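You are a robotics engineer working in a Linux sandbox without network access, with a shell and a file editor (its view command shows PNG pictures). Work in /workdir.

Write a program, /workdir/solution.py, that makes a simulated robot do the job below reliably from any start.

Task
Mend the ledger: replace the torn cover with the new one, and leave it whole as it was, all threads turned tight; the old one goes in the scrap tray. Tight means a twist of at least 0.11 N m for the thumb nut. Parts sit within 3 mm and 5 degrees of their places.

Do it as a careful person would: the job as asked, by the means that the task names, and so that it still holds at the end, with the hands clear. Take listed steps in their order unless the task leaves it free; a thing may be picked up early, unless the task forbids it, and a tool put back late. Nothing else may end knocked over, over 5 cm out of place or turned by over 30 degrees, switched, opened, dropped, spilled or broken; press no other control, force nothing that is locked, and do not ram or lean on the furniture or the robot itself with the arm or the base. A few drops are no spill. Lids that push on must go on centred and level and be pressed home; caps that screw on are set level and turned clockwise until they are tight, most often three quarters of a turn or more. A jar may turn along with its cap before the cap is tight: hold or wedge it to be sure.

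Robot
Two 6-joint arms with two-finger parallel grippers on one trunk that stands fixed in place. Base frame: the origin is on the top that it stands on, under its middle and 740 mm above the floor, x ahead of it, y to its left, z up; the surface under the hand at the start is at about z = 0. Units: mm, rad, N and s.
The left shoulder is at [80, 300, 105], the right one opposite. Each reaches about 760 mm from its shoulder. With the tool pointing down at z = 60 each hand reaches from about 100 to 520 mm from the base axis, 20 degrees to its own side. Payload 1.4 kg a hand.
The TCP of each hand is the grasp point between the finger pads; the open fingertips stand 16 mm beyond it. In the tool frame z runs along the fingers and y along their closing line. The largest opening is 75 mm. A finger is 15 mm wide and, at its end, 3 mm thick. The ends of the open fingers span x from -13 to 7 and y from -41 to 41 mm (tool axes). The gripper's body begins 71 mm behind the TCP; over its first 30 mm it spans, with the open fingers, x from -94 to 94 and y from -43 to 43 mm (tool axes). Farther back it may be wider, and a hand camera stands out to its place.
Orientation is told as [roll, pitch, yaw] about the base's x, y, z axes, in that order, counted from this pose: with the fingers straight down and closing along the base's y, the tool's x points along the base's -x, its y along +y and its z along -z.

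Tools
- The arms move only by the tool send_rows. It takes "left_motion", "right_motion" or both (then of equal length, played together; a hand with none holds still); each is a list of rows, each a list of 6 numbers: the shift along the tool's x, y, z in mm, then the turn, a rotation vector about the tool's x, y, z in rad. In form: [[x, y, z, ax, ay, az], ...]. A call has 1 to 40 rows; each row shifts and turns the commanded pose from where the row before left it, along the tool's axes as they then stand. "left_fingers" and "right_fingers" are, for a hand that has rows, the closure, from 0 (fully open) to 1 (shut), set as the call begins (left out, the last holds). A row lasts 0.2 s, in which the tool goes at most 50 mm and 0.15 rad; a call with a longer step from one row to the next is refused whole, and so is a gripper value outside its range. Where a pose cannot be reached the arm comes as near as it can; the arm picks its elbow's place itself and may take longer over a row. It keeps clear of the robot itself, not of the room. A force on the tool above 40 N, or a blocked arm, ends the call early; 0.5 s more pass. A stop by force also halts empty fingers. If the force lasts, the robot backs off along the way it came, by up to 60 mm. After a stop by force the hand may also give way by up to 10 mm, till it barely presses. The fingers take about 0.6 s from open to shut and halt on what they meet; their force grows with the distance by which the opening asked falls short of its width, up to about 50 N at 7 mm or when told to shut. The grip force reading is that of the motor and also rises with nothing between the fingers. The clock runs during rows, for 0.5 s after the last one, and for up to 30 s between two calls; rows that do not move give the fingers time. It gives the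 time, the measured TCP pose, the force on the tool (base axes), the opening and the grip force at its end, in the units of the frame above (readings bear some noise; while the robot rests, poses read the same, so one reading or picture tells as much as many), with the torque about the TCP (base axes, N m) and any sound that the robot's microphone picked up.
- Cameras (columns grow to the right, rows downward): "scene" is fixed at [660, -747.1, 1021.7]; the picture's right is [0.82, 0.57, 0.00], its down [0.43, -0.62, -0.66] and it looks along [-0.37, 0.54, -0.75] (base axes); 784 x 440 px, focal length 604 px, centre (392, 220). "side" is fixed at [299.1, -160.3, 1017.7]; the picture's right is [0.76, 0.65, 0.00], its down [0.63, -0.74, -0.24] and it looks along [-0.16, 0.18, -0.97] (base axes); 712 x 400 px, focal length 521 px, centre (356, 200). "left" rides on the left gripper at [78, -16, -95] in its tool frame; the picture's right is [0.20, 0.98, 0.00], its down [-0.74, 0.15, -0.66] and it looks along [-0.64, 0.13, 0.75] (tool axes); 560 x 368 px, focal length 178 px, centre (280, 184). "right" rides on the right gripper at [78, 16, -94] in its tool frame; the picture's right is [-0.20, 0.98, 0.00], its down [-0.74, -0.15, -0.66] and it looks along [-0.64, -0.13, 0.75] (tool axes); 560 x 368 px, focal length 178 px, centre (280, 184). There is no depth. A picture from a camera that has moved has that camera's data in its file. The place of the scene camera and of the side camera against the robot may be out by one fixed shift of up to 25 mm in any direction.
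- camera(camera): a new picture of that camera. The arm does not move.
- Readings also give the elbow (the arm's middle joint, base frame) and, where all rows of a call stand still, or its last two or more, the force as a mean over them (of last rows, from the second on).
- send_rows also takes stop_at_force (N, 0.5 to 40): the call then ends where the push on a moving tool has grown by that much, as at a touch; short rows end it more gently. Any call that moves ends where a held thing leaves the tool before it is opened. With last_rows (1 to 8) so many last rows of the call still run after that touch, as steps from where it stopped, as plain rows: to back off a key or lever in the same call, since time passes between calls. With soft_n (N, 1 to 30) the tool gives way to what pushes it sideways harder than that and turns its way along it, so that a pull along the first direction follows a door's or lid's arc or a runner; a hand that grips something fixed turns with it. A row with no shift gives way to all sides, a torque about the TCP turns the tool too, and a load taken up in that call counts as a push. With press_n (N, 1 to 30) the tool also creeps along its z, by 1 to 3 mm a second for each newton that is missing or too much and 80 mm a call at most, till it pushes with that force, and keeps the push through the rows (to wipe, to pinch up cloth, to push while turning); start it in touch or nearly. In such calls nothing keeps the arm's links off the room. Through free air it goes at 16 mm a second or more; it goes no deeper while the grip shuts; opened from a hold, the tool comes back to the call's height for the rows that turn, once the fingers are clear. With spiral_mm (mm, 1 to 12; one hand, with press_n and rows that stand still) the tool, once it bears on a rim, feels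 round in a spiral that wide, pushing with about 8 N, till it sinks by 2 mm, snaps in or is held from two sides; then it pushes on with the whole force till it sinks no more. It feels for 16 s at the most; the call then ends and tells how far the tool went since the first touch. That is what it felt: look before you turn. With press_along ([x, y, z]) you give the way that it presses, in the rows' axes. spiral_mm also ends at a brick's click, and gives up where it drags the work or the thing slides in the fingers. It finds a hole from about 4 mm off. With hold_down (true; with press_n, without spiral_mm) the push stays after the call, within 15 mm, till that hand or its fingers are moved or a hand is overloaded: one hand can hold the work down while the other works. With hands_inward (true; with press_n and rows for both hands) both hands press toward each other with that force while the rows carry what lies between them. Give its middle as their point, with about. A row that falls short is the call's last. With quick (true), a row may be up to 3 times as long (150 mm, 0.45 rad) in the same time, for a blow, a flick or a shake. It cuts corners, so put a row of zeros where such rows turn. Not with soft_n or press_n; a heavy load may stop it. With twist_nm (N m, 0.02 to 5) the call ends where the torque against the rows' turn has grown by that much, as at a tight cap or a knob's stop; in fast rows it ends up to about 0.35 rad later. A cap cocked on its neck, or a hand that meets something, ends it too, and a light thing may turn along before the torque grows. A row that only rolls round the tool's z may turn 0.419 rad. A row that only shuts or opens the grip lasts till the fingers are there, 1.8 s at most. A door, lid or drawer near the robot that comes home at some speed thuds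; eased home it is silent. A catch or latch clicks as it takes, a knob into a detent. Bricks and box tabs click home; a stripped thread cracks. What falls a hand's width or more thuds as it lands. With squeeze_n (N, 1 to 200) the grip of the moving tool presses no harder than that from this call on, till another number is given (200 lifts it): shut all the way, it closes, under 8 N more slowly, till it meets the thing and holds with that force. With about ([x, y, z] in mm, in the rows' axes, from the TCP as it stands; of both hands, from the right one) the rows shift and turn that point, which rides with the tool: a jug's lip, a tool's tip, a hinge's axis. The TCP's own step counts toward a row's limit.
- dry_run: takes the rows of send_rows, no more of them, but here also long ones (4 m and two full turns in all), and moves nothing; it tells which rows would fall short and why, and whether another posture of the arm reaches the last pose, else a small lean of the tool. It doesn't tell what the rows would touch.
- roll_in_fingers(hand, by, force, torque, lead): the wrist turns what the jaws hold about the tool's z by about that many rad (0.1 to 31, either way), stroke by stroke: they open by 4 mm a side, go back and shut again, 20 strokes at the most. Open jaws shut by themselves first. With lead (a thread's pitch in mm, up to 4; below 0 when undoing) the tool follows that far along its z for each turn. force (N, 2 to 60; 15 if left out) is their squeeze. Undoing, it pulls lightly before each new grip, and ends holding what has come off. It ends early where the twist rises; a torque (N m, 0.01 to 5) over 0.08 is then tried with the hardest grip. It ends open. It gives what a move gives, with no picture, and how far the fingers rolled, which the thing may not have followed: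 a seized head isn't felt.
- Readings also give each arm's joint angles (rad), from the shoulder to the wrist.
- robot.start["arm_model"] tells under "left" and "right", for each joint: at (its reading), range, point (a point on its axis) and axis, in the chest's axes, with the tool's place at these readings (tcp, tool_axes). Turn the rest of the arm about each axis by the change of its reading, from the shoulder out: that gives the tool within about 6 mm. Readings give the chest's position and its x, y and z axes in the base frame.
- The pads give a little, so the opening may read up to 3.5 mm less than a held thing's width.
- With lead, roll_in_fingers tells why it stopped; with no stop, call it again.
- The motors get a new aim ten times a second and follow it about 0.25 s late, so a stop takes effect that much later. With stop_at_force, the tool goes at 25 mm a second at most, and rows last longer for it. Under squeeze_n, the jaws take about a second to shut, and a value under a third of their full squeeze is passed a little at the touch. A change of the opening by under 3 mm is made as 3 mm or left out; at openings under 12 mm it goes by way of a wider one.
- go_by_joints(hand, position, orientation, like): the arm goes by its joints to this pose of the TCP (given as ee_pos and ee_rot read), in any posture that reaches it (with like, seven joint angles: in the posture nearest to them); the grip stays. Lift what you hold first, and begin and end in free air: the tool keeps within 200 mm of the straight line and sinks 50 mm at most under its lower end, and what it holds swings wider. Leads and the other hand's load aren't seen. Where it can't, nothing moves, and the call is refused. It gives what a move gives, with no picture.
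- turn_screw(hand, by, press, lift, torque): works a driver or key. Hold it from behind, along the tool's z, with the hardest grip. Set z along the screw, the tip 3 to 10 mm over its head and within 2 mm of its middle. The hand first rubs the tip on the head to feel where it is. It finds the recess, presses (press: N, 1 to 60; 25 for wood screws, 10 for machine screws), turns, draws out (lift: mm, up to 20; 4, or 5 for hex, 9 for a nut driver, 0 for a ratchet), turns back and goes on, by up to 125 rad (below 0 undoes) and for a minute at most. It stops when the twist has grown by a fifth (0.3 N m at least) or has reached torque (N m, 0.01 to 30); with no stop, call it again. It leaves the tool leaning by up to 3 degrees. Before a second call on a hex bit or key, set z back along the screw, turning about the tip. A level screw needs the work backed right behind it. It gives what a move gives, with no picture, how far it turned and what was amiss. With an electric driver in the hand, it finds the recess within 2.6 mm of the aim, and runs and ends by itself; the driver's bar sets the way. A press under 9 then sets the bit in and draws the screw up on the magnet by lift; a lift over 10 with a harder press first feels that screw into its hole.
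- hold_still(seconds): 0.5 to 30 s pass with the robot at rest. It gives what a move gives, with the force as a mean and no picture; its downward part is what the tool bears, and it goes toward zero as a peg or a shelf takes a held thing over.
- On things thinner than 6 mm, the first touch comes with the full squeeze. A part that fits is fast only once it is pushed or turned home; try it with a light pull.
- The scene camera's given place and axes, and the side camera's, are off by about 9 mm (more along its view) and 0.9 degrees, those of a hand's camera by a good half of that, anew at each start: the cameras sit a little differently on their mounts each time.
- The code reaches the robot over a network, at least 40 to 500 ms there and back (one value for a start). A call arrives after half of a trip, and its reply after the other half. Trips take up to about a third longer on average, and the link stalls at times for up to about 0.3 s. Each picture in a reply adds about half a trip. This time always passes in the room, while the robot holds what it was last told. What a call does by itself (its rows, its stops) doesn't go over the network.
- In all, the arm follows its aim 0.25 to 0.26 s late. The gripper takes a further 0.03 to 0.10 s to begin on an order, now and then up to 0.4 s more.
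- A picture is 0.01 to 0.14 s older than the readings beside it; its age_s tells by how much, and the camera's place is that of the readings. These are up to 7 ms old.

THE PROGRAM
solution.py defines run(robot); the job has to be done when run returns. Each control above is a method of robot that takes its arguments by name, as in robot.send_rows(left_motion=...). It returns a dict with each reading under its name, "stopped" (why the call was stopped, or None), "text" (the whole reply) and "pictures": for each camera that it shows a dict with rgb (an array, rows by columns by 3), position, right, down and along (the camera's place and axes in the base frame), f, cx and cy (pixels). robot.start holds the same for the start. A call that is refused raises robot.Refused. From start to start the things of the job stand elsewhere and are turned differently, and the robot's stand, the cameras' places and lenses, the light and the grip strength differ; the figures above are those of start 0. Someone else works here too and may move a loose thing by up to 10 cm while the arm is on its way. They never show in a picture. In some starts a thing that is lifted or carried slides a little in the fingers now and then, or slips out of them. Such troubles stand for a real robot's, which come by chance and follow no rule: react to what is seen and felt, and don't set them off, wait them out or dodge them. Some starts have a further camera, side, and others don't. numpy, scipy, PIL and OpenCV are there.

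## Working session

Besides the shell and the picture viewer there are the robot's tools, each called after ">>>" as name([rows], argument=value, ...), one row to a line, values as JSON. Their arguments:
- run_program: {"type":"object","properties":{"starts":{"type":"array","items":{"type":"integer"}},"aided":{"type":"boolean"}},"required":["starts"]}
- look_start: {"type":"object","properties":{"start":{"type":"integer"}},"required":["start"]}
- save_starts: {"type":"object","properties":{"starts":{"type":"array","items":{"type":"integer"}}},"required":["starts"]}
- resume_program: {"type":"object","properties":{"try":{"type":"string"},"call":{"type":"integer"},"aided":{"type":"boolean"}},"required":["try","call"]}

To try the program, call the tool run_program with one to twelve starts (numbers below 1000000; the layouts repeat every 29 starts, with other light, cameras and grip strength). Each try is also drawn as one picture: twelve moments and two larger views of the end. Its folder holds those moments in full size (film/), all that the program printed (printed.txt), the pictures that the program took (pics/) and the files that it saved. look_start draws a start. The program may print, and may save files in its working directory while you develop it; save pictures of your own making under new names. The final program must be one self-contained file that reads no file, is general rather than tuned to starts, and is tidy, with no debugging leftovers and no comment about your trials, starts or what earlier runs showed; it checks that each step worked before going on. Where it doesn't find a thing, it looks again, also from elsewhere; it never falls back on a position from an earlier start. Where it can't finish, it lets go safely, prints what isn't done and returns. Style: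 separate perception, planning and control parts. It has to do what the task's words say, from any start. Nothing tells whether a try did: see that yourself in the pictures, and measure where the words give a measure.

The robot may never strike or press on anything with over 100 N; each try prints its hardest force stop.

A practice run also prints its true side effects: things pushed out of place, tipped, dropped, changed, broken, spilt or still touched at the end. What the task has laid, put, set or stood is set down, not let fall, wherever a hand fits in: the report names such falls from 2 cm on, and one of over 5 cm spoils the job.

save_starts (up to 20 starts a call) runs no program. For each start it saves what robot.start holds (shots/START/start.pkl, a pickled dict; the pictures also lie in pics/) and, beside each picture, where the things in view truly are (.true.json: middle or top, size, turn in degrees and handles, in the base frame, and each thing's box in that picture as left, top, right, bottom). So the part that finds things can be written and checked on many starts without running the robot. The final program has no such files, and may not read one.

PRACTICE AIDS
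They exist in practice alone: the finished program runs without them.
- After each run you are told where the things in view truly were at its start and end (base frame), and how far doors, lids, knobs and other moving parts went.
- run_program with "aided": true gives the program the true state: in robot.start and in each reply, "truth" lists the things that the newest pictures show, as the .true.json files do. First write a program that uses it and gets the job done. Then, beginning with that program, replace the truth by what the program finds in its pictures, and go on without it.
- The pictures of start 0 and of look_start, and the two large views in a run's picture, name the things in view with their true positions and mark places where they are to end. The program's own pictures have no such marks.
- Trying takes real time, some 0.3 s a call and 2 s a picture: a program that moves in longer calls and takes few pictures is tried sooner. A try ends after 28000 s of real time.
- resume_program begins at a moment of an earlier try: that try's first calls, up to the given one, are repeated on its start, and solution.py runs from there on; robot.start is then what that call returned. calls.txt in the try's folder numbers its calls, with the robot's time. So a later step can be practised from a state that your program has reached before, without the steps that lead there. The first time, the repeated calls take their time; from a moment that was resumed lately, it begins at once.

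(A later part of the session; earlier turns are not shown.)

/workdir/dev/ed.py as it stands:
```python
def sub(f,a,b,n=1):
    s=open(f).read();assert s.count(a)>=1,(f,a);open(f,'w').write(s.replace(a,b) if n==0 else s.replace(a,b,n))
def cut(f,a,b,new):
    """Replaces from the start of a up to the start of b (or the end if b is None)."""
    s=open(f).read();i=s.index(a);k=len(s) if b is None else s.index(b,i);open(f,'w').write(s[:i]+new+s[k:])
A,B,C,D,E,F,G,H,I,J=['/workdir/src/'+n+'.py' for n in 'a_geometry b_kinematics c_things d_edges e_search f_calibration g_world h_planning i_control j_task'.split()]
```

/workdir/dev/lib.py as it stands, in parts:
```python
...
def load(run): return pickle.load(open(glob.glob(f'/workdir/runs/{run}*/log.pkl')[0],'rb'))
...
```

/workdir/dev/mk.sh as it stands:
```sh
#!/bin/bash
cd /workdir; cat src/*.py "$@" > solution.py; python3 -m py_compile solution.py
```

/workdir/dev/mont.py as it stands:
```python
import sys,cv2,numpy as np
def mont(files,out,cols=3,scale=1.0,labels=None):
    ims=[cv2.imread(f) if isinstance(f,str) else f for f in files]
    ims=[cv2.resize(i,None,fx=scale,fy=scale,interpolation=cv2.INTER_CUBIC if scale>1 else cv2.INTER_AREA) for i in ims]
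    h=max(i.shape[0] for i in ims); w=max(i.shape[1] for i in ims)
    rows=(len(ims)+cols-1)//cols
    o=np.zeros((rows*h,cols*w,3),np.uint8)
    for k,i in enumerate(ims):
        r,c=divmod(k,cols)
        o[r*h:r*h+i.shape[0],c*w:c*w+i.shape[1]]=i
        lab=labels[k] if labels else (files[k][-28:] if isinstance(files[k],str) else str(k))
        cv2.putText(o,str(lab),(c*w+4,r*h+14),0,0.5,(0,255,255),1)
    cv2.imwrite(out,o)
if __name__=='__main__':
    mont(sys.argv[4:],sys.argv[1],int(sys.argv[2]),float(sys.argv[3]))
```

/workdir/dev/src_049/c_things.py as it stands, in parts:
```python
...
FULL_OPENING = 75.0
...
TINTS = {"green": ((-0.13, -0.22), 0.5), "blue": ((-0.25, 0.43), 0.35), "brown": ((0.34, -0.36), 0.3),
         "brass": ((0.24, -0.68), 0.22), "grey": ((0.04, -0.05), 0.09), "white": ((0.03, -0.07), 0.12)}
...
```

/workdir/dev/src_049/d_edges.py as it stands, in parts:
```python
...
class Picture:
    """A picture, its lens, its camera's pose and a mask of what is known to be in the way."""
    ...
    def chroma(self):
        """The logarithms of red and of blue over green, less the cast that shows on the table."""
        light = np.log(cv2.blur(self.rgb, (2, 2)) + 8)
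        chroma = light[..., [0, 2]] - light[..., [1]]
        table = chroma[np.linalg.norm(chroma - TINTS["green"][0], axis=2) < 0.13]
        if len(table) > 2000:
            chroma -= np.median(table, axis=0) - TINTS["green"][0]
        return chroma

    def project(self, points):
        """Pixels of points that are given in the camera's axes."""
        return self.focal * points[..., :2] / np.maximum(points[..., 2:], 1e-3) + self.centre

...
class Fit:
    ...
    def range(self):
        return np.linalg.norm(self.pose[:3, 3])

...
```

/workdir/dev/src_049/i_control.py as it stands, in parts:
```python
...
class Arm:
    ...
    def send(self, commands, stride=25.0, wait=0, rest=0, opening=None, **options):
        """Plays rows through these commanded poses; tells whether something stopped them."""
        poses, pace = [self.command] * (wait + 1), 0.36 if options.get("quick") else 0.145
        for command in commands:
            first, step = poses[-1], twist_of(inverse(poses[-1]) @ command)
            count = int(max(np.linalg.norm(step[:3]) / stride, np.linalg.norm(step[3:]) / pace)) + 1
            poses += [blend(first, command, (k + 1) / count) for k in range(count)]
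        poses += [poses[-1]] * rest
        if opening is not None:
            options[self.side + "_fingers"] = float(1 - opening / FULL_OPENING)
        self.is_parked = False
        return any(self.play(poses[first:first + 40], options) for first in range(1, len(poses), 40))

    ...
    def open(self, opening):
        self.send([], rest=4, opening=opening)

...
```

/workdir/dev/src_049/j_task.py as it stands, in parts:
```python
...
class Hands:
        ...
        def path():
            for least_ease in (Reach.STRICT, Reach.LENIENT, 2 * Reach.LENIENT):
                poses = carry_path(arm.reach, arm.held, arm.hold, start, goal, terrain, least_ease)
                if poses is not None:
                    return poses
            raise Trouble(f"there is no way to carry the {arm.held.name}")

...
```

View /workdir/runs/049_start189/film.png

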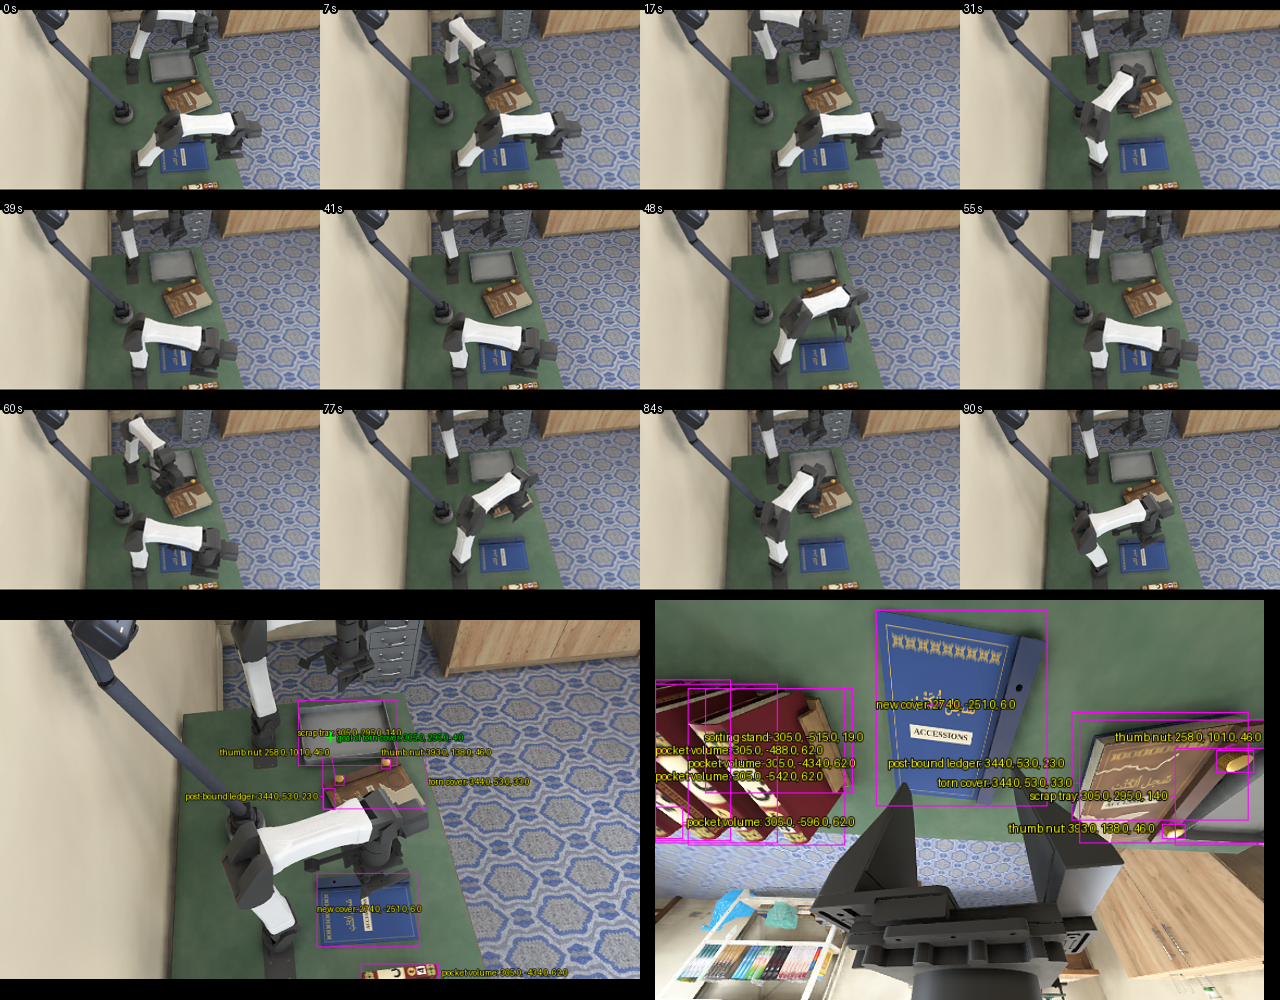

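```bash
cd /workdir && python - <<'E'
import sys;sys.path.insert(0,'dev')
from ed import *
sub(I,'''            options[self.side + "_fingers"] = float(1 - opening / FULL_OPENING)''','''            options[self.side + "_fingers"] = float(np.clip(1 - opening / FULL_OPENING, 0, 1))''')
E
cat > dev/res.py <<'E'
STOP[0]=lambda job,st: st[0].__name__!='survey' or len(LOG[0].log)>40
E
dev/mk.sh dev/debug.py dev/res.py; cat dev/lib.py dev/show.py
```

```text
import sys,pickle,glob,json,time
sys.path.insert(0,'/workdir/dev')
for f in sorted(glob.glob('/workdir/src/*.py')): exec(compile(open(f).read(),f,'exec'))
from mont import mont
np.set_printoptions(suppress=True,precision=2,linewidth=200)
def rp(reply,side):
    pose=np.eye(4);pose[:3,:3]=Rotation.from_euler('xyz',reply[side+'_ee_rot']).as_matrix();pose[:3,3]=reply[side+'_ee_pos'];return pose@POINT_DOWN
def misses(o,pic,X):
    e=o.seen_from(pic,X);n,pl,s=edge_candidates(pic,e,X,3);m=pl-(pic.project(apply(X,e.points))*n).sum(1)[:,None]
    b=np.minimum(s,.3)*np.exp(-.5*(m/.7)**2);b/=b.sum(1,keepdims=True)+.03
    return e,n,(b*m).sum(1)/(b.sum(1)+1e-9),b.sum(1)
def draw(o,pic,X,S=2,gamma=.8,crop=None):
    im=cv2.resize((255*(np.clip(pic.rgb,0,255)/255)**gamma).astype(np.uint8)[:,:,::-1].copy(),None,fx=S,fy=S,interpolation=cv2.INTER_CUBIC)
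    if len(o.seen_from(pic,X).points):
        e,n,m,w=misses(o,pic,X)
        for p,w in zip(pic.project(apply(X,e.points)),w): cv2.circle(im,tuple(int(v) for v in((p+.5)*S-.5)*8),10,(0,255,0) if w>.4 else (0,0,255),-1,cv2.LINE_AA,3)
    cs,_=cv2.findContours(cv2.resize(pic.hidden,None,fx=S,fy=S,interpolation=0),1,1);cv2.drawContours(im,cs,-1,(255,0,255),1)
    if crop: im=im[int(crop[1]*S):int(crop[3]*S),int(crop[0]*S):int(crop[2]*S)]
    return im
def true_pose(t): return flat_pose(t['centre'][0],t['centre'][1],t['foot_top_z'][0],np.radians(t['yaw']))
def load(run): return pickle.load(open(glob.glob(f'/workdir/runs/{run}*/log.pkl')[0],'rb'))
def angles_of(chain,r,h): return chain.solve(read_pose(r,h),np.array(r[h+'_joint angles'])[Chain.JOINTS])
def start_cal(st):
    ch={h:Chain(st,h) for h in('left','right')};cal=Calibration(st,ch)
    for h in ch:
        f=fit_outline(fingers_outline(h),Picture(st['pictures'][h]),inverse(cal.mount(h)),[4.5,2.7,4.5]+[.005]*3);cal.add(h,None,f)
    return ch,cal
def hand_pic(cal,d,last,h):
    p=Picture(d);q=angles_of(cal.chains[h],last,h);p.pose=cal.tool(h,q)@cal.mount(h)
    for b in hand_bodies(last[h+'_gripper_width']): p.hide(apply(inverse(cal.mount(h)),b))
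    return p,q
BACKLASH=np.radians([.12,.03,0.001,0.001,.045,.05])
def walk(L):
    """Yields (index, hand, picture data, last reading, angles less slack, reply) for hand pictures."""
    ch={h:Chain(L[0][2],h) for h in('left','right')};sl={h:np.zeros(6) for h in ch};q={}
    for i,(name,k,r) in enumerate(L):
        if 'left_ee_pos' in r:
            last=r
            for h in ch:
                n=angles_of(ch[h],r,h);sl[h]=np.clip(sl[h]+n-q.get(h,n),-BACKLASH,BACKLASH);q[h]=n
        if name=='camera' and k['camera'] in ch: h=k['camera'];yield i,h,r['pictures'][h],last,q[h]-sl[h],r
def hand_pic(cal,d,last,h,q):
    p=Picture(d);p.pose=cal.tool(h,q)@cal.mount(h)
    for b in hand_bodies(last[h+'_gripper_width']): p.hide(apply(inverse(cal.mount(h)),b))
    return p
def job_at(run,call=None):
    """A Job-like object restored from a snapshot."""
    import types
    d=glob.glob(f'/workdir/runs/{run}')[0];S=pickle.load(open(d+'/snap.pkl','rb'));s=S[call] if call is not None else S[max(S)]
    st=pickle.load(open(d+'/log.pkl','rb'))[0][2]
    j=Job(types.SimpleNamespace(start=st));w=j.world;vars(j.calibration).update(s['cal']);w.green=s['table'];w.lain|=s['lain'];w.nut_heights=s['heights'];vars(j).update(s['job'])
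    for h,a in j.arms.items(): vars(a).update(s['arms'][h])
    for t,v in zip([w.torn,w.new,w.ledger,w.tray]+w.nuts,s['things']): vars(t).update(v)
    for c in(w.torn,w.new): dress_cover(c,w.nut_heights if c.on_ledger else None)
    for n in w.nuts: dress_nut(n,n.is_on_side)
    return j
def P(T): return 'None' if T is None else '(%.1f %.1f %.1f y%.1f)'%(*T[:3,3],np.degrees(yaw_of(T) if T[2,2]>0 else tool_yaw(T)))
def tilt_of(pose): return float(np.arccos(min(1.0,abs(pose[2,2]))))
"""show.py DIR call[:k] ... draws the fits made on those calls (best, or k-th)."""
from lib import *
def fits_of(d):
    d=glob.glob(f'/workdir/runs/{d}*')[0] if d!='rp' else '/workdir/dev/rp'
    return pickle.load(open(d+'/log.pkl','rb')),pickle.load(open(d+'/fits.pkl','rb'))
def rebuild(L,f):
    p=Picture(list(L[f['call']][2]['pictures'].values())[0]);p.hidden=np.unpackbits(f['hidden']).reshape(p.hidden.shape);p.pose=f['cam']
    o=Outline();o.pieces=[0]*len(f['edges']['points']);o.blocks=f['blocks'];o.__dict__['edges']=Edges(**f['edges']);return o,p
if __name__=='__main__':
    L,F=fits_of(sys.argv[1]);ims=[];lab=[];zoom=float(os.environ.get('Z',1)) if (os:=__import__('os')) else 1
    for a in sys.argv[2:]:
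        c,*k=a.split(':');fs=[f for f in F if f['call']==int(c)]
        if not fs: im=np.asarray(list(L[int(c)][2]['pictures'].values())[0]['rgb'])[:,:,::-1].copy();ims.append(im[:250] if im.shape[1]==560 else cv2.resize(im,(445,250)));lab.append(a);continue
        f=fs[int(k[0])] if k else max(fs,key=lambda f:f['matched']*f['share']);o,p=rebuild(L,f)
        crop=(0,0,560,250) if zoom==1 else (280-280/zoom,max(0,120-125/zoom),280+280/zoom,max(0,120-125/zoom)+250/zoom)
        ims.append(draw(o,p,f['pose'],zoom*1.0,.9,crop));lab.append(f"{a} {f['matched']}/{f['share']:.2f}")
    mont(ims,'/workdir/view/m.png',3 if len(ims)>4 else 2,1,lab)
```

>>> run_program(starts=[189], aided=true)

```text
start 189: the program ran to its end; ended at 96 s after 53 calls; force stops 0; side effects: none; picture: runs/050_start189/film.png
truly, at the start (base frame, mm): post-bound ledger middle [344.0, 53.0, 23.0], turned 105.0 degrees; new cover middle [274.0, -251.0, 6.0], turned 87.0 degrees; thumb nut middle [393.0, 138.0, 46.0], turned 105.0 degrees; thumb nut middle [258.0, 101.0, 46.0], turned 105.0 degrees; torn cover middle [344.0, 53.0, 33.0], turned 105.0 degrees; scrap top [305.0, 295.0, 4.0], turned 90.0 degrees; scrap tray middle [305.0, 295.0, 14.0], turned 90.0 degrees; pocket volume middle [305.0, -434.0, 62.0], turned 90.0 degrees; pocket volume middle [305.0, -488.0, 62.0], turned 90.0 degrees; sorting stand middle [305.0, -515.0, 19.0], turned 90.0 degrees; pocket volume middle [305.0, -542.0, 62.0], turned -90.0 degrees; pocket volume middle [305.0, -596.0, 62.0], turned 90.0 degrees
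truly, at the end (base frame, mm): post-bound ledger middle [344.0, 53.0, 23.0], turned 105.0 degrees; new cover middle [274.0, -251.0, 6.0], turned 87.0 degrees; thumb nut middle [393.0, 138.0, 46.0], turned 105.0 degrees; thumb nut middle [258.0, 101.0, 46.0], turned 105.0 degrees; torn cover middle [344.0, 53.0, 33.0], turned 105.0 degrees; scrap top [305.0, 295.0, 4.0], turned 90.0 degrees; pocket volume middle [305.0, -434.0, 62.0], turned 90.0 degrees; pocket volume middle [305.0, -488.0, 62.0], turned 90.0 degrees; scrap tray middle [305.0, 295.0, 14.0], turned 90.0 degrees; pocket volume middle [305.0, -542.0, 62.0], turned -90.0 degrees; sorting stand middle [305.0, -515.0, 19.0], turned 90.0 degrees; pocket volume middle [305.0, -596.0, 62.0], turned 90.0 degrees; teak book case middle [285.0, -760.0, 40.0], turned 90.0 degrees
the scrap tray is nowhere to be seen
Not done: the torn cover is not in the scrap tray; the new cover is not on the ledger; the thumb nuts are not both tight on the new cover
calls 54 sim 96 real 60 troubles 1
```

```bash
cd /workdir && cut -c1-260 runs/050_start189/trace.txt | grep -v "send" | head -70
```

```text
  0 STEP survey at call 0
  0 == survey t=0
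  2 sight l torn cover False    
  2 sight l new cover False    
  4 sight l torn cover False    
  4 sight l new cover True  (251.1 -217.9 0.0 y84.2 t0.0) 103/0.83 63/0.47 59/0.46 59/0.46 <274 -251 0 y87 t0>
  6 sight l torn cover False    
  6 sight l new cover False   0/0.00 
  8 sight l torn cover False    
  8 sight l new cover True  (282.5 -250.8 0.0 y86.5 t0.0) 77/0.96 <274 -251 0 y87 t0>
 10 sight l torn cover False    
 10 sight l new cover False   34/0.62 42/0.48 42/0.48 55/0.40 57/0.42 
 13 sight r torn cover False   52/0.36 99/0.62 33/0.29 26/0.34 
 13 sight r new cover True  (281.2 -248.9 0.0 y86.8 t0.0) 142/1.00 <274 -251 0 y87 t0>
 15 sight r torn cover False   59/0.34 63/0.36 48/0.32 54/0.37 
 15 sight r new cover True  (279.6 -250.4 0.0 y86.6 t0.0) 120/1.00 <274 -251 0 y87 t0>
 17 sight r torn cover True  (351.4 52.9 27.0 y105.1 t0.0) 113/0.99 112/0.98 79/0.90 39/0.48 <344 53 27 y105 t0>
 17 sight r new cover True  (280.0 -250.3 0.0 y86.7 t0.0) 87/0.98 <274 -251 0 y87 t0>
 19 sight r torn cover True  (351.9 54.1 27.0 y105.2 t0.0) 155/0.94 <344 53 27 y105 t0>
 19 sight r new cover True  (278.7 -249.7 0.0 y86.5 t0.0) 111/0.97 <274 -251 0 y87 t0>
 21 sight r torn cover True  (351.1 52.0 27.0 y105.0 t0.0) 156/0.98 <344 53 27 y105 t0>
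 21 sight r new cover True  (278.3 -250.9 0.0 y86.4 t0.0) 242/0.99 <274 -251 0 y87 t0>
 22 sight l scrap tray False    
 22 sight l scrap tray False    
 22 sight l scrap tray False    
 22 sight l scrap tray False    
 22 sight l scrap tray False    
 22 sight r scrap tray False   0/0.00 0/0.00 0/0.00 0/0.00 0/0.00 0/0.00 0/0.00 0/0.00 0/0.00 
 22 sight r scrap tray False   1/0.03 3/0.10 2/0.04 3/0.11 2/0.04 2/0.08 0/0.00 3/0.07 3/0.06 0/0.00 0/0.00 3/0.08 0/0.00 0/0.00 0/0.00 0/0.00 0/0.00 0/0.00 
 22 sight r scrap tray False   0/0.00 0/0.00 0/0.00 0/0.00 0/0.00 0/0.00 0/0.00 0/0.00 0/0.00 0/0.00 0/0.00 0/0.00 0/0.00 0/0.00 0/0.00 0/0.00 0/0.00 0/0.00 
 22 sight r scrap tray False   14/0.88 14/0.88 14/0.88 14/1.00 14/1.00 14/1.00 12/1.00 12/1.00 11/1.00 0/0.00 0/0.00 0/0.00 0/0.00 0/0.00 0/0.00 0/0.00 0/0.00 0/0.00 
 22 sight r scrap tray False   19/0.73 19/0.73 19/0.73 19/0.73 19/0.73 19/0.73 19/0.73 19/0.73 19/0.73 7/0.37 9/0.45 13/0.59 10/0.50 9/0.45 13/0.62 9/0.43 11/0.52 13/0.59 
 22 == find t=39 scrap tray
 25 sight r scrap tray False    
 27 sight r scrap tray False    
 31 sight l scrap tray False    
 33 sight l scrap tray False    
 35 sight l scrap tray False    
 37 sight l scrap tray False    
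 39 sight l scrap tray False    
 42 sight r scrap tray False   0/0.00 0/0.00 0/0.00 0/0.00 0/0.00 0/0.00 0/0.00 0/0.00 0/0.00 
 44 sight r scrap tray False   2/0.07 3/0.06 3/0.13 0/0.00 1/0.05 2/0.09 0/0.00 1/0.03 2/0.04 5/0.10 0/0.00 4/0.11 2/0.04 2/0.04 3/0.09 0/0.00 0/0.00 0/0.00 
 46 sight r scrap tray False   4/0.07 5/0.07 0/0.00 5/0.08 2/0.03 3/0.04 4/0.07 5/0.07 3/0.04 0/0.00 0/0.00 0/0.00 0/0.00 0/0.00 0/0.00 0/0.00 0/0.00 0/0.00 
 48 sight r scrap tray False   14/0.88 14/0.88 14/0.88 14/1.00 14/1.00 14/1.00 12/1.00 12/1.00 12/1.00 0/0.00 0/0.00 0/0.00 0/0.00 0/0.00 0/0.00 1/0.09 0/0.00 1/0.12 
 50 sight r scrap tray False   23/0.92 22/0.88 22/0.88 23/0.92 23/0.92 23/0.92 23/0.92 23/0.92 23/0.88 2/0.11 1/0.04 0/0.00 2/0.11 2/0.11 1/0.04 2/0.11 2/0.11 2/0.10 
 50 !! trouble the scrap tray is nowhere to be seen
 50 == clear_hands t=90
 51 STEP survey at call 51
 51 == finish t=92
 51 == clear_hands t=92
```

```bash
cd /workdir/dev && cat > q50.py <<'E'
from lib import *
L=load('050_start189');ims=[];lab=[]
for i in (2,4,6,10,15,19):
    d=list(L[i][2]['pictures'].values())[0];p=Picture(d)
    light=np.log(cv2.blur(p.rgb,(2,2))+8);ch=light[...,[0,2]]-light[...,[1]]
    table=ch[np.linalg.norm(ch-TINTS['green'][0],axis=2)<0.13]
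    print(i,len(table),np.median(table,0) if len(table) else None,(p.chroma-ch)[0,0],'top rows',np.median(ch[:15].reshape(-1,2),0))
    ims.append(np.asarray(d['rgb'])[:,:,::-1].copy());lab.append(str(i))
mont(ims,'/workdir/view/m.png',2,1,lab)
E
python q50.py
```

```text
2 1061 [-0.06 -0.12] [0. 0.] top rows [-0.11  0.04]
4 1543 [-0.15 -0.14] [0. 0.] top rows [-0.28 -0.13]
6 1142 [-0.2  -0.13] [0. 0.] top rows [-0.26 -0.11]
10 1482 [-0.12 -0.13] [0. 0.] top rows [-0.26 -0.14]
15 61159 [-0.15 -0.21] [ 0.02 -0.01] top rows [-0.14 -0.21]
19 72758 [-0.14 -0.22] [ 0.01 -0.  ] top rows [-0.15 -0.22]
```

View /workdir/view/m.png

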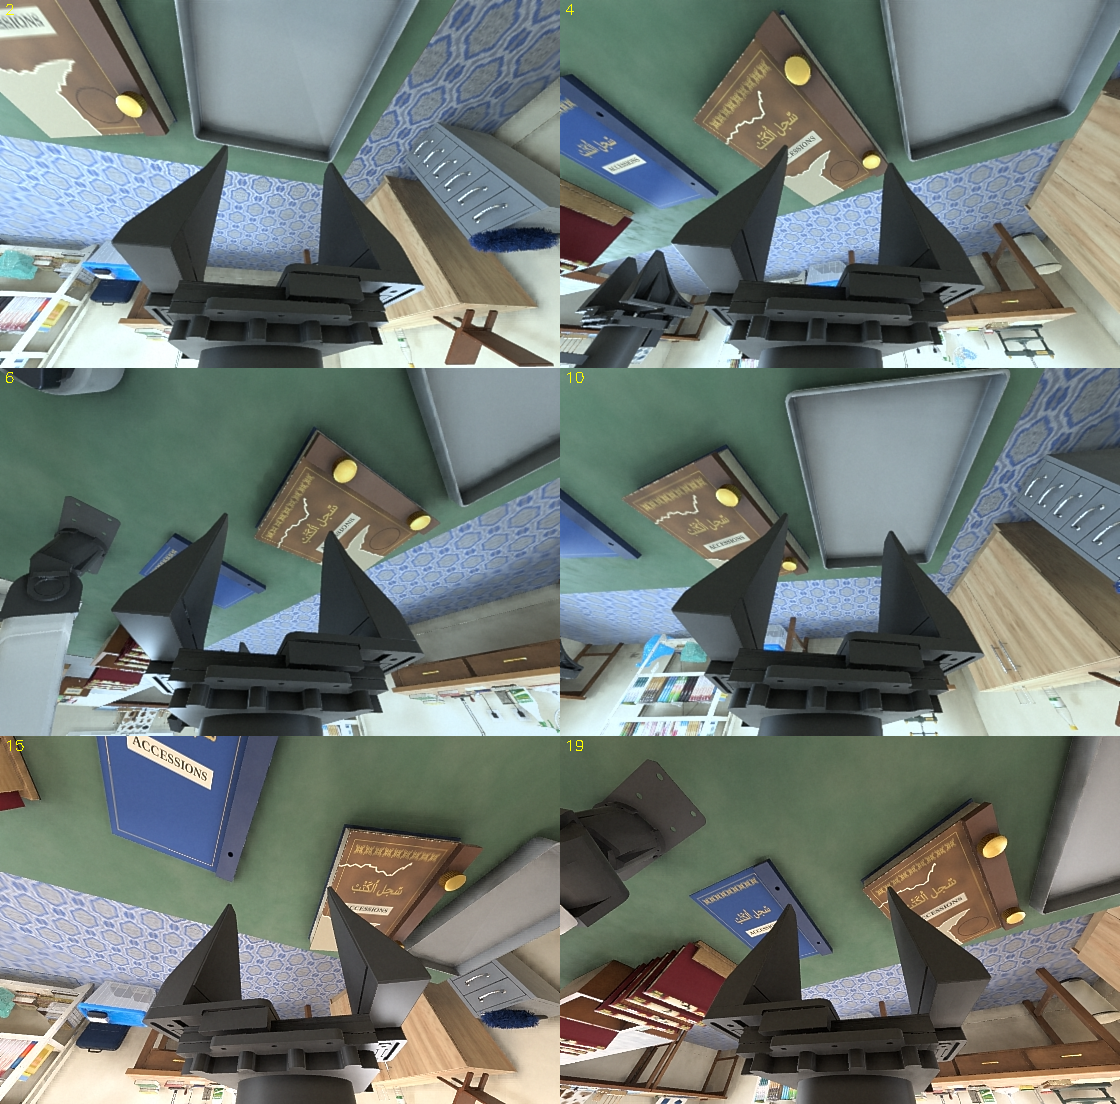

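```bash
cd /workdir/dev && cat > q51.py <<'E'
from lib import *
import re,os
from PIL import Image
seen={}
for d in sorted(glob.glob('/workdir/runs/*_start*')):
    s=int(d.split('start')[-1])
    if os.path.exists(d+'/pics/000_left.png') and len(glob.glob(d+'/pics/*.png'))>10: seen[s]=d
print(len(seen))
def chroma(f):
    rgb=np.asarray(Image.open(f).convert('RGB'),np.float32);l=np.log(cv2.blur(rgb,(2,2))+8);return (l[...,[0,2]]-l[...,[1]]),rgb
rows=[]
for s,d in seen.items():
    for cam in('left','right','scene','side'):
        fs=sorted(glob.glob(f'{d}/pics/*_{cam}.png'))
        if not fs: continue
        fs=fs[1:6] if cam in('left','right') else fs[:1]
        est=[]
        for f in fs:
            ch,rgb=chroma(f);c=ch.reshape(-1,2);g=c[(c.sum(1)<-0.2)&(c[:,0]<0.1)&(c[:,1]<0.05)]
            if len(g)<500: continue
            m=np.median(g,0)
            for _ in range(4): m=np.median(c[np.linalg.norm(c-m,axis=1)<0.1],0)
            est.append(m)
        if est: rows.append((s,cam,np.median(est,0),np.ptp(est,axis=0)))
pickle.dump(rows,open('casts.pkl','wb'))
for cam in('left','right','scene','side'):
    r=[x for x in rows if x[1]==cam];m=np.array([x[2] for x in r]);print(cam,len(r),'mean',m.mean(0),'sd',m.std(0),'sum',m.sum(1).min(),m.sum(1).max(),'diff',np.diff(m).min(),np.diff(m).max(),'ptp',np.array([x[3] for x in r]).max(0),np.median([x[3] for x in r],0))
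    dist=np.linalg.norm(m-TINTS['green'][0],axis=1);print('   ',[(r[k][0],r[k][2].round(2).tolist()) for k in np.argsort(-dist)[:6]])
E
python q51.py
```

```text
108
left 108 mean [-0.13 -0.22] sd [0.04 0.03] sum -0.42678165 -0.29653406 diff -0.2496934 0.14584589 ptp [0.03 0.06] [0.01 0.02]
    [(189, [-0.2800000011920929, -0.14000000059604645]), (172, [-0.019999999552965164, -0.27000001072883606]), (191, [-0.1899999976158142, -0.14000000059604645]), (29, [-0.20000000298023224, -0.17000000178813934]), (163, [-0.17000000178813934, -0.15000000596046448]), (50, [-0.20000000298023224, -0.18000000715255737])]
right 108 mean [-0.13 -0.22] sd [0.03 0.03] sum -0.41120386 -0.28548384 diff -0.20217323 0.09716749 ptp [0.03 0.05] [0.01 0.02]
    [(29, [-0.23000000417232513, -0.12999999523162842]), (163, [-0.20999999344348907, -0.11999999731779099]), (55, [-0.23000000417232513, -0.1599999964237213]), (191, [-0.1899999976158142, -0.14000000059604645]), (116, [-0.20999999344348907, -0.17000000178813934]), (50, [-0.2199999988079071, -0.1899999976158142])]
scene 108 mean [-0.15 -0.23] sd [0.03 0.03] sum -0.46572685 -0.31940174 diff -0.20393276 0.09857464 ptp [0. 0.] [0. 0.]
    [(33, [-0.27000001072883606, -0.20000000298023224]), (29, [-0.23999999463558197, -0.15000000596046448]), (191, [-0.20000000298023224, -0.12999999523162842]), (163, [-0.20000000298023224, -0.14000000059604645]), (88, [-0.20000000298023224, -0.15000000596046448]), (158, [-0.20000000298023224, -0.17000000178813934])]
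side 108 mean [-0.14 -0.23] sd [0.04 0.03] sum -0.43217897 -0.3110242 diff -0.23384523 0.054335833 ptp [0. 0.] [0. 0.]
    [(148, [-0.23000000417232513, -0.18000000715255737]), (53, [-0.07000000029802322, -0.30000001192092896]), (163, [-0.20999999344348907, -0.15000000596046448]), (184, [-0.23000000417232513, -0.20999999344348907]), (108, [-0.05000000074505806, -0.27000001072883606]), (191, [-0.1899999976158142, -0.1599999964237213])]
```

```bash
cd /workdir && python - <<'E'
import sys;sys.path.insert(0,'dev')
from ed import *
cut(D,'''        """The logarithms of red and of blue over green, less''','''    def project(self, points):''','''        """The logarithms of red and of blue over green, less the cast that shows on the table.

        A cast may make the table much warmer or cooler, but hardly more or less green.
        """
        light = np.log(cv2.blur(self.rgb, (2, 2)) + 8)
        chroma = light[..., [0, 2]] - light[..., [1]]
        casts = chroma - TINTS["green"][0]
        casts = casts[(np.abs(casts @ ((1, 1), (1, -1))) < (0.16, 0.45)).all(-1)]
        return chroma - np.median(casts, axis=0) if len(casts) > 2000 else chroma

''')
E
sed -n 1,45p src/d_edges.py; cd dev; cat > q52.py <<'E'
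from lib import *
from PIL import Image
import json
for run in ['049_start189','049_start191','049_start184','048_start172','046_start163','049_start181']:
  for cam in('left','right'):
    est=[];cnt=[]
    for f in sorted(glob.glob(f'/workdir/runs/{run}/pics/*_{cam}.png')):
        rgb=np.asarray(Image.open(f).convert('RGB'),np.float32);l=np.log(cv2.blur(rgb,(2,2))+8);ch=l[...,[0,2]]-l[...,[1]]
        c=ch-TINTS['green'][0];c=c[(np.abs(c@((1,1),(1,-1)))<(.16,.45)).all(-1)];est.append(np.median(c,0));cnt.append(len(c))
    est=np.array(est);print(run,cam,len(est),np.median(est,0),'max dev',np.abs(est-np.median(est,0)).max(0),'min count',min(cnt))
E
python q52.py
```

```text
# =====================================================================================
# Perception, first part: fitting the outline of a thing to a picture
# =====================================================================================

class Picture:
    """A picture, its lens, its camera's pose and a mask of what is known to be in the way."""

    def __init__(self, data):
        self.rgb = np.asarray(data["rgb"], np.float32)
        self.focal = data["f"]
        self.centre = np.array([data["cx"], data["cy"]]) - 0.5
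        axes = np.array([data["right"], data["down"], data["along"]]).T
        self.pose = make_pose(data["position"], Rotation.from_matrix(axes).as_rotvec())
        self.hidden = np.zeros(self.rgb.shape[:2], np.uint8)

    @cached_property
    def chroma(self):
        """The logarithms of red and of blue over green, less the cast that shows on the table.

        A cast may make the table much warmer or cooler, but hardly more or less green.
        """
        light = np.log(cv2.blur(self.rgb, (2, 2)) + 8)
        chroma = light[..., [0, 2]] - light[..., [1]]
        casts = chroma - TINTS["green"][0]
        casts = casts[(np.abs(casts @ ((1, 1), (1, -1))) < (0.16, 0.45)).all(-1)]
        return chroma - np.median(casts, axis=0) if len(casts) > 2000 else chroma

    def project(self, points):
        """Pixels of points that are given in the camera's axes."""
        return self.focal * points[..., :2] / np.maximum(points[..., 2:], 1e-3) + self.centre

    def sample(self, pixels):
        pixels = pixels.astype(np.float32)
        return cv2.remap(self.rgb, pixels[..., 0], pixels[..., 1], cv2.INTER_CUBIC,
                         borderMode=cv2.BORDER_REPLICATE)

    def shows(self, points):
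        """Which of these points, in the camera's axes, lie in the open part of the picture."""
        pixels = self.project(points)
        size = np.array(self.hidden.shape[::-1])
        inside = (points[..., 2] > 20) & ((pixels > 3) & (pixels < size - 4)).all(-1)
        cells = np.clip(pixels, 0, size - 1).astype(int)
        return inside & (self.hidden[cells[..., 1], cells[..., 0]] == 0)
049_start189 left 11 [-0.15  0.08] max dev [0.01 0.01] min count 17010
049_start189 right 13 [-0.01  0.01] max dev [0.01 0.02] min count 42992
049_start191 left 64 [-0.07  0.07] max dev [0.01 0.04] min count 15422
049_start191 right 24 [-0.07  0.08] max dev [0.02 0.02] min count 38013
049_start184 left 82 [ 0.   -0.02] max dev [0.01 0.03] min count 18618
049_start184 right 6 [-0.01 -0.01] max dev [0.02 0.01] min count 44131
048_start172 left 28 [ 0.1  -0.06] max dev [0.01 0.05] min count 20917
048_start172 right 14 [-0.05  0.03] max dev [0.01 0.01] min count 48713
046_start163 left 72 [-0.05  0.08] max dev [0.02 0.02] min count 13689
046_start163 right 6 [-0.08  0.11] max dev [0.02 0.01] min count 46192
049_start181 left 64 [ 0.02 -0.04] max dev [0.03 0.03] min count 9773
049_start181 right 16 [ 0.04 -0.03] max dev [0.01 0.01] min count 42324
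```

>>> save_starts(starts=[1000,1001,1002,1003,1004,1005,1006,1007,1008,1009,1010,1011,1012,1013,1014,1015,1016,1017,1018,1019])

```text
shots/1000: start.pkl, pics/000_scene.true.json, pics/000_right.true.json, pics/000_left.true.json, pics/000_side.true.json
shots/1001: start.pkl, pics/000_scene.true.json, pics/000_right.true.json, pics/000_left.true.json, pics/000_side.true.json
shots/1002: start.pkl, pics/000_scene.true.json, pics/000_right.true.json, pics/000_left.true.json, pics/000_side.true.json
shots/1003: start.pkl, pics/000_scene.true.json, pics/000_right.true.json, pics/000_left.true.json, pics/000_side.true.json
shots/1004: start.pkl, pics/000_scene.true.json, pics/000_right.true.json, pics/000_left.true.json, pics/000_side.true.json
shots/1005: start.pkl, pics/000_scene.true.json, pics/000_right.true.json, pics/000_left.true.json, pics/000_side.true.json
shots/1006: start.pkl, pics/000_scene.true.json, pics/000_right.true.json, pics/000_left.true.json, pics/000_side.true.json
shots/1007: start.pkl, pics/000_scene.true.json, pics/000_right.true.json, pics/000_left.true.json, pics/000_side.true.json
shots/1008: start.pkl, pics/000_scene.true.json, pics/000_right.true.json, pics/000_left.true.json, pics/000_side.true.json
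shots/1009: start.pkl, pics/000_scene.true.json, pics/000_right.true.json, pics/000_left.true.json, pics/000_side.true.json
shots/1010: start.pkl, pics/000_scene.true.json, pics/000_right.true.json, pics/000_left.true.json, pics/000_side.true.json
shots/1011: start.pkl, pics/000_scene.true.json, pics/000_right.true.json, pics/000_left.true.json, pics/000_side.true.json
shots/1012: start.pkl, pics/000_scene.true.json, pics/000_right.true.json, pics/000_left.true.json, pics/000_side.true.json
shots/1013: start.pkl, pics/000_scene.true.json, pics/000_right.true.json, pics/000_left.true.json, pics/000_side.true.json
shots/1014: start.pkl, pics/000_scene.true.json, pics/000_right.true.json, pics/000_left.true.json, pics/000_side.true.json
shots/1015: start.pkl, pics/000_scene.true.json, pics/000_right.true.json, pics/000_left.true.json, pics/000_side.true.json
shots/1016: start.pkl, pics/000_scene.true.json, pics/000_right.true.json, pics/000_left.true.json, pics/000_side.true.json
shots/1017: start.pkl, pics/000_scene.true.json, pics/000_right.true.json, pics/000_left.true.json, pics/000_side.true.json
shots/1018: start.pkl, pics/000_scene.true.json, pics/000_right.true.json, pics/000_left.true.json, pics/000_side.true.json
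shots/1019: start.pkl, pics/000_scene.true.json, pics/000_right.true.json, pics/000_left.true.json, pics/000_side.true.json
```

>>> save_starts(starts=[1020,1021,1022,1023,1024,1025,1026,1027,1028,1029,1030,1031,1032,1033,1034,1035,1036,1037,1038,1039])

```text
shots/1020: start.pkl, pics/000_scene.true.json, pics/000_right.true.json, pics/000_left.true.json, pics/000_side.true.json
shots/1021: start.pkl, pics/000_scene.true.json, pics/000_right.true.json, pics/000_left.true.json, pics/000_side.true.json
shots/1022: start.pkl, pics/000_scene.true.json, pics/000_right.true.json, pics/000_left.true.json, pics/000_side.true.json
shots/1023: start.pkl, pics/000_scene.true.json, pics/000_right.true.json, pics/000_left.true.json, pics/000_side.true.json
shots/1024: start.pkl, pics/000_scene.true.json, pics/000_right.true.json, pics/000_left.true.json, pics/000_side.true.json
shots/1025: start.pkl, pics/000_scene.true.json, pics/000_right.true.json, pics/000_left.true.json, pics/000_side.true.json
shots/1026: start.pkl, pics/000_scene.true.json, pics/000_right.true.json, pics/000_left.true.json, pics/000_side.true.json
shots/1027: start.pkl, pics/000_scene.true.json, pics/000_right.true.json, pics/000_left.true.json, pics/000_side.true.json
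shots/1028: start.pkl, pics/000_scene.true.json, pics/000_right.true.json, pics/000_left.true.json, pics/000_side.true.json
shots/1029: start.pkl, pics/000_scene.true.json, pics/000_right.true.json, pics/000_left.true.json, pics/000_side.true.json
shots/1030: start.pkl, pics/000_scene.true.json, pics/000_right.true.json, pics/000_left.true.json, pics/000_side.true.json
shots/1031: start.pkl, pics/000_scene.true.json, pics/000_right.true.json, pics/000_left.true.json, pics/000_side.true.json
shots/1032: start.pkl, pics/000_scene.true.json, pics/000_right.true.json, pics/000_left.true.json, pics/000_side.true.json
shots/1033: start.pkl, pics/000_scene.true.json, pics/000_right.true.json, pics/000_left.true.json, pics/000_side.true.json
shots/1034: start.pkl, pics/000_scene.true.json, pics/000_right.true.json, pics/000_left.true.json, pics/000_side.true.json
shots/1035: start.pkl, pics/000_scene.true.json, pics/000_right.true.json, pics/000_left.true.json, pics/000_side.true.json
shots/1036: start.pkl, pics/000_scene.true.json, pics/000_right.true.json, pics/000_left.true.json, pics/000_side.true.json
shots/1037: start.pkl, pics/000_scene.true.json, pics/000_right.true.json, pics/000_left.true.json, pics/000_side.true.json
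shots/1038: start.pkl, pics/000_scene.true.json, pics/000_right.true.json, pics/000_left.true.json, pics/000_side.true.json
shots/1039: start.pkl, pics/000_scene.true.json, pics/000_right.true.json, pics/000_left.true.json, pics/000_side.true.json
```

>>> save_starts(starts=[1040,1041,1042,1043,1044,1045,1046,1047,1048,1049,1050,1051,1052,1053,1054,1055,1056,1057,1058,1059])

```text
shots/1040: start.pkl, pics/000_scene.true.json, pics/000_right.true.json, pics/000_left.true.json, pics/000_side.true.json
shots/1041: start.pkl, pics/000_scene.true.json, pics/000_right.true.json, pics/000_left.true.json, pics/000_side.true.json
shots/1042: start.pkl, pics/000_scene.true.json, pics/000_right.true.json, pics/000_left.true.json, pics/000_side.true.json
shots/1043: start.pkl, pics/000_scene.true.json, pics/000_right.true.json, pics/000_left.true.json, pics/000_side.true.json
shots/1044: start.pkl, pics/000_scene.true.json, pics/000_right.true.json, pics/000_left.true.json, pics/000_side.true.json
shots/1045: start.pkl, pics/000_scene.true.json, pics/000_right.true.json, pics/000_left.true.json, pics/000_side.true.json
shots/1046: start.pkl, pics/000_scene.true.json, pics/000_right.true.json, pics/000_left.true.json, pics/000_side.true.json
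shots/1047: start.pkl, pics/000_scene.true.json, pics/000_right.true.json, pics/000_left.true.json, pics/000_side.true.json
shots/1048: start.pkl, pics/000_scene.true.json, pics/000_right.true.json, pics/000_left.true.json, pics/000_side.true.json
shots/1049: start.pkl, pics/000_scene.true.json, pics/000_right.true.json, pics/000_left.true.json, pics/000_side.true.json
shots/1050: start.pkl, pics/000_scene.true.json, pics/000_right.true.json, pics/000_left.true.json, pics/000_side.true.json
shots/1051: start.pkl, pics/000_scene.true.json, pics/000_right.true.json, pics/000_left.true.json, pics/000_side.true.json
shots/1052: start.pkl, pics/000_scene.true.json, pics/000_right.true.json, pics/000_left.true.json, pics/000_side.true.json
shots/1053: start.pkl, pics/000_scene.true.json, pics/000_right.true.json, pics/000_left.true.json, pics/000_side.true.json
shots/1054: start.pkl, pics/000_scene.true.json, pics/000_right.true.json, pics/000_left.true.json, pics/000_side.true.json
shots/1055: start.pkl, pics/000_scene.true.json, pics/000_right.true.json, pics/000_left.true.json, pics/000_side.true.json
shots/1056: start.pkl, pics/000_scene.true.json, pics/000_right.true.json, pics/000_left.true.json, pics/000_side.true.json
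shots/1057: start.pkl, pics/000_scene.true.json, pics/000_right.true.json, pics/000_left.true.json, pics/000_side.true.json
shots/1058: start.pkl, pics/000_scene.true.json, pics/000_right.true.json, pics/000_left.true.json, pics/000_side.true.json
shots/1059: start.pkl, pics/000_scene.true.json, pics/000_right.true.json, pics/000_left.true.json, pics/000_side.true.json
```

>>> save_starts(starts=[1060,1061,1062,1063,1064,1065,1066,1067,1068,1069,1070,1071,1072,1073,1074,1075,1076,1077,1078,1079])

```text
shots/1060: start.pkl, pics/000_scene.true.json, pics/000_right.true.json, pics/000_left.true.json, pics/000_side.true.json
shots/1061: start.pkl, pics/000_scene.true.json, pics/000_right.true.json, pics/000_left.true.json, pics/000_side.true.json
shots/1062: start.pkl, pics/000_scene.true.json, pics/000_right.true.json, pics/000_left.true.json, pics/000_side.true.json
shots/1063: start.pkl, pics/000_scene.true.json, pics/000_right.true.json, pics/000_left.true.json, pics/000_side.true.json
shots/1064: start.pkl, pics/000_scene.true.json, pics/000_right.true.json, pics/000_left.true.json, pics/000_side.true.json
shots/1065: start.pkl, pics/000_scene.true.json, pics/000_right.true.json, pics/000_left.true.json, pics/000_side.true.json
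shots/1066: start.pkl, pics/000_scene.true.json, pics/000_right.true.json, pics/000_left.true.json, pics/000_side.true.json
shots/1067: start.pkl, pics/000_scene.true.json, pics/000_right.true.json, pics/000_left.true.json, pics/000_side.true.json
shots/1068: start.pkl, pics/000_scene.true.json, pics/000_right.true.json, pics/000_left.true.json, pics/000_side.true.json
shots/1069: start.pkl, pics/000_scene.true.json, pics/000_right.true.json, pics/000_left.true.json, pics/000_side.true.json
shots/1070: start.pkl, pics/000_scene.true.json, pics/000_right.true.json, pics/000_left.true.json, pics/000_side.true.json
shots/1071: start.pkl, pics/000_scene.true.json, pics/000_right.true.json, pics/000_left.true.json, pics/000_side.true.json
shots/1072: start.pkl, pics/000_scene.true.json, pics/000_right.true.json, pics/000_left.true.json, pics/000_side.true.json
shots/1073: start.pkl, pics/000_scene.true.json, pics/000_right.true.json, pics/000_left.true.json, pics/000_side.true.json
shots/1074: start.pkl, pics/000_scene.true.json, pics/000_right.true.json, pics/000_left.true.json, pics/000_side.true.json
shots/1075: start.pkl, pics/000_scene.true.json, pics/000_right.true.json, pics/000_left.true.json, pics/000_side.true.json
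shots/1076: start.pkl, pics/000_scene.true.json, pics/000_right.true.json, pics/000_left.true.json, pics/000_side.true.json
shots/1077: start.pkl, pics/000_scene.true.json, pics/000_right.true.json, pics/000_left.true.json, pics/000_side.true.json
shots/1078: start.pkl, pics/000_scene.true.json, pics/000_right.true.json, pics/000_left.true.json, pics/000_side.true.json
shots/1079: start.pkl, pics/000_scene.true.json, pics/000_right.true.json, pics/000_left.true.json, pics/000_side.true.json
```

>>> save_starts(starts=[1080,1081,1082,1083,1084,1085,1086,1087,1088,1089,1090,1091,1092,1093,1094,1095,1096,1097,1098,1099])

```text
shots/1080: start.pkl, pics/000_scene.true.json, pics/000_right.true.json, pics/000_left.true.json, pics/000_side.true.json
shots/1081: start.pkl, pics/000_scene.true.json, pics/000_right.true.json, pics/000_left.true.json, pics/000_side.true.json
shots/1082: start.pkl, pics/000_scene.true.json, pics/000_right.true.json, pics/000_left.true.json, pics/000_side.true.json
shots/1083: start.pkl, pics/000_scene.true.json, pics/000_right.true.json, pics/000_left.true.json, pics/000_side.true.json
shots/1084: start.pkl, pics/000_scene.true.json, pics/000_right.true.json, pics/000_left.true.json, pics/000_side.true.json
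shots/1085: start.pkl, pics/000_scene.true.json, pics/000_right.true.json, pics/000_left.true.json, pics/000_side.true.json
shots/1086: start.pkl, pics/000_scene.true.json, pics/000_right.true.json, pics/000_left.true.json, pics/000_side.true.json
shots/1087: start.pkl, pics/000_scene.true.json, pics/000_right.true.json, pics/000_left.true.json, pics/000_side.true.json
shots/1088: start.pkl, pics/000_scene.true.json, pics/000_right.true.json, pics/000_left.true.json, pics/000_side.true.json
shots/1089: start.pkl, pics/000_scene.true.json, pics/000_right.true.json, pics/000_left.true.json, pics/000_side.true.json
shots/1090: start.pkl, pics/000_scene.true.json, pics/000_right.true.json, pics/000_left.true.json, pics/000_side.true.json
shots/1091: start.pkl, pics/000_scene.true.json, pics/000_right.true.json, pics/000_left.true.json, pics/000_side.true.json
shots/1092: start.pkl, pics/000_scene.true.json, pics/000_right.true.json, pics/000_left.true.json, pics/000_side.true.json
shots/1093: start.pkl, pics/000_scene.true.json, pics/000_right.true.json, pics/000_left.true.json, pics/000_side.true.json
shots/1094: start.pkl, pics/000_scene.true.json, pics/000_right.true.json, pics/000_left.true.json, pics/000_side.true.json
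shots/1095: start.pkl, pics/000_scene.true.json, pics/000_right.true.json, pics/000_left.true.json, pics/000_side.true.json
shots/1096: start.pkl, pics/000_scene.true.json, pics/000_right.true.json, pics/000_left.true.json, pics/000_side.true.json
shots/1097: start.pkl, pics/000_scene.true.json, pics/000_right.true.json, pics/000_left.true.json, pics/000_side.true.json
shots/1098: start.pkl, pics/000_scene.true.json, pics/000_right.true.json, pics/000_left.true.json, pics/000_side.true.json
shots/1099: start.pkl, pics/000_scene.true.json, pics/000_right.true.json, pics/000_left.true.json, pics/000_side.true.json
```

>>> save_starts(starts=[1100,1101,1102,1103,1104,1105,1106,1107,1108,1109,1110,1111,1112,1113,1114,1115,1116,1117,1118,1119])

```text
shots/1100: start.pkl, pics/000_scene.true.json, pics/000_right.true.json, pics/000_left.true.json, pics/000_side.true.json
shots/1101: start.pkl, pics/000_scene.true.json, pics/000_right.true.json, pics/000_left.true.json, pics/000_side.true.json
shots/1102: start.pkl, pics/000_scene.true.json, pics/000_right.true.json, pics/000_left.true.json, pics/000_side.true.json
shots/1103: start.pkl, pics/000_scene.true.json, pics/000_right.true.json, pics/000_left.true.json, pics/000_side.true.json
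shots/1104: start.pkl, pics/000_scene.true.json, pics/000_right.true.json, pics/000_left.true.json, pics/000_side.true.json
shots/1105: start.pkl, pics/000_scene.true.json, pics/000_right.true.json, pics/000_left.true.json, pics/000_side.true.json
shots/1106: start.pkl, pics/000_scene.true.json, pics/000_right.true.json, pics/000_left.true.json, pics/000_side.true.json
shots/1107: start.pkl, pics/000_scene.true.json, pics/000_right.true.json, pics/000_left.true.json, pics/000_side.true.json
shots/1108: start.pkl, pics/000_scene.true.json, pics/000_right.true.json, pics/000_left.true.json, pics/000_side.true.json
shots/1109: start.pkl, pics/000_scene.true.json, pics/000_right.true.json, pics/000_left.true.json, pics/000_side.true.json
shots/1110: start.pkl, pics/000_scene.true.json, pics/000_right.true.json, pics/000_left.true.json, pics/000_side.true.json
shots/1111: start.pkl, pics/000_scene.true.json, pics/000_right.true.json, pics/000_left.true.json, pics/000_side.true.json
shots/1112: start.pkl, pics/000_scene.true.json, pics/000_right.true.json, pics/000_left.true.json, pics/000_side.true.json
shots/1113: start.pkl, pics/000_scene.true.json, pics/000_right.true.json, pics/000_left.true.json, pics/000_side.true.json
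shots/1114: start.pkl, pics/000_scene.true.json, pics/000_right.true.json, pics/000_left.true.json, pics/000_side.true.json
shots/1115: start.pkl, pics/000_scene.true.json, pics/000_right.true.json, pics/000_left.true.json, pics/000_side.true.json
shots/1116: start.pkl, pics/000_scene.true.json, pics/000_right.true.json, pics/000_left.true.json, pics/000_side.true.json
shots/1117: start.pkl, pics/000_scene.true.json, pics/000_right.true.json, pics/000_left.true.json, pics/000_side.true.json
shots/1118: start.pkl, pics/000_scene.true.json, pics/000_right.true.json, pics/000_left.true.json, pics/000_side.true.json
shots/1119: start.pkl, pics/000_scene.true.json, pics/000_right.true.json, pics/000_left.true.json, pics/000_side.true.json
```

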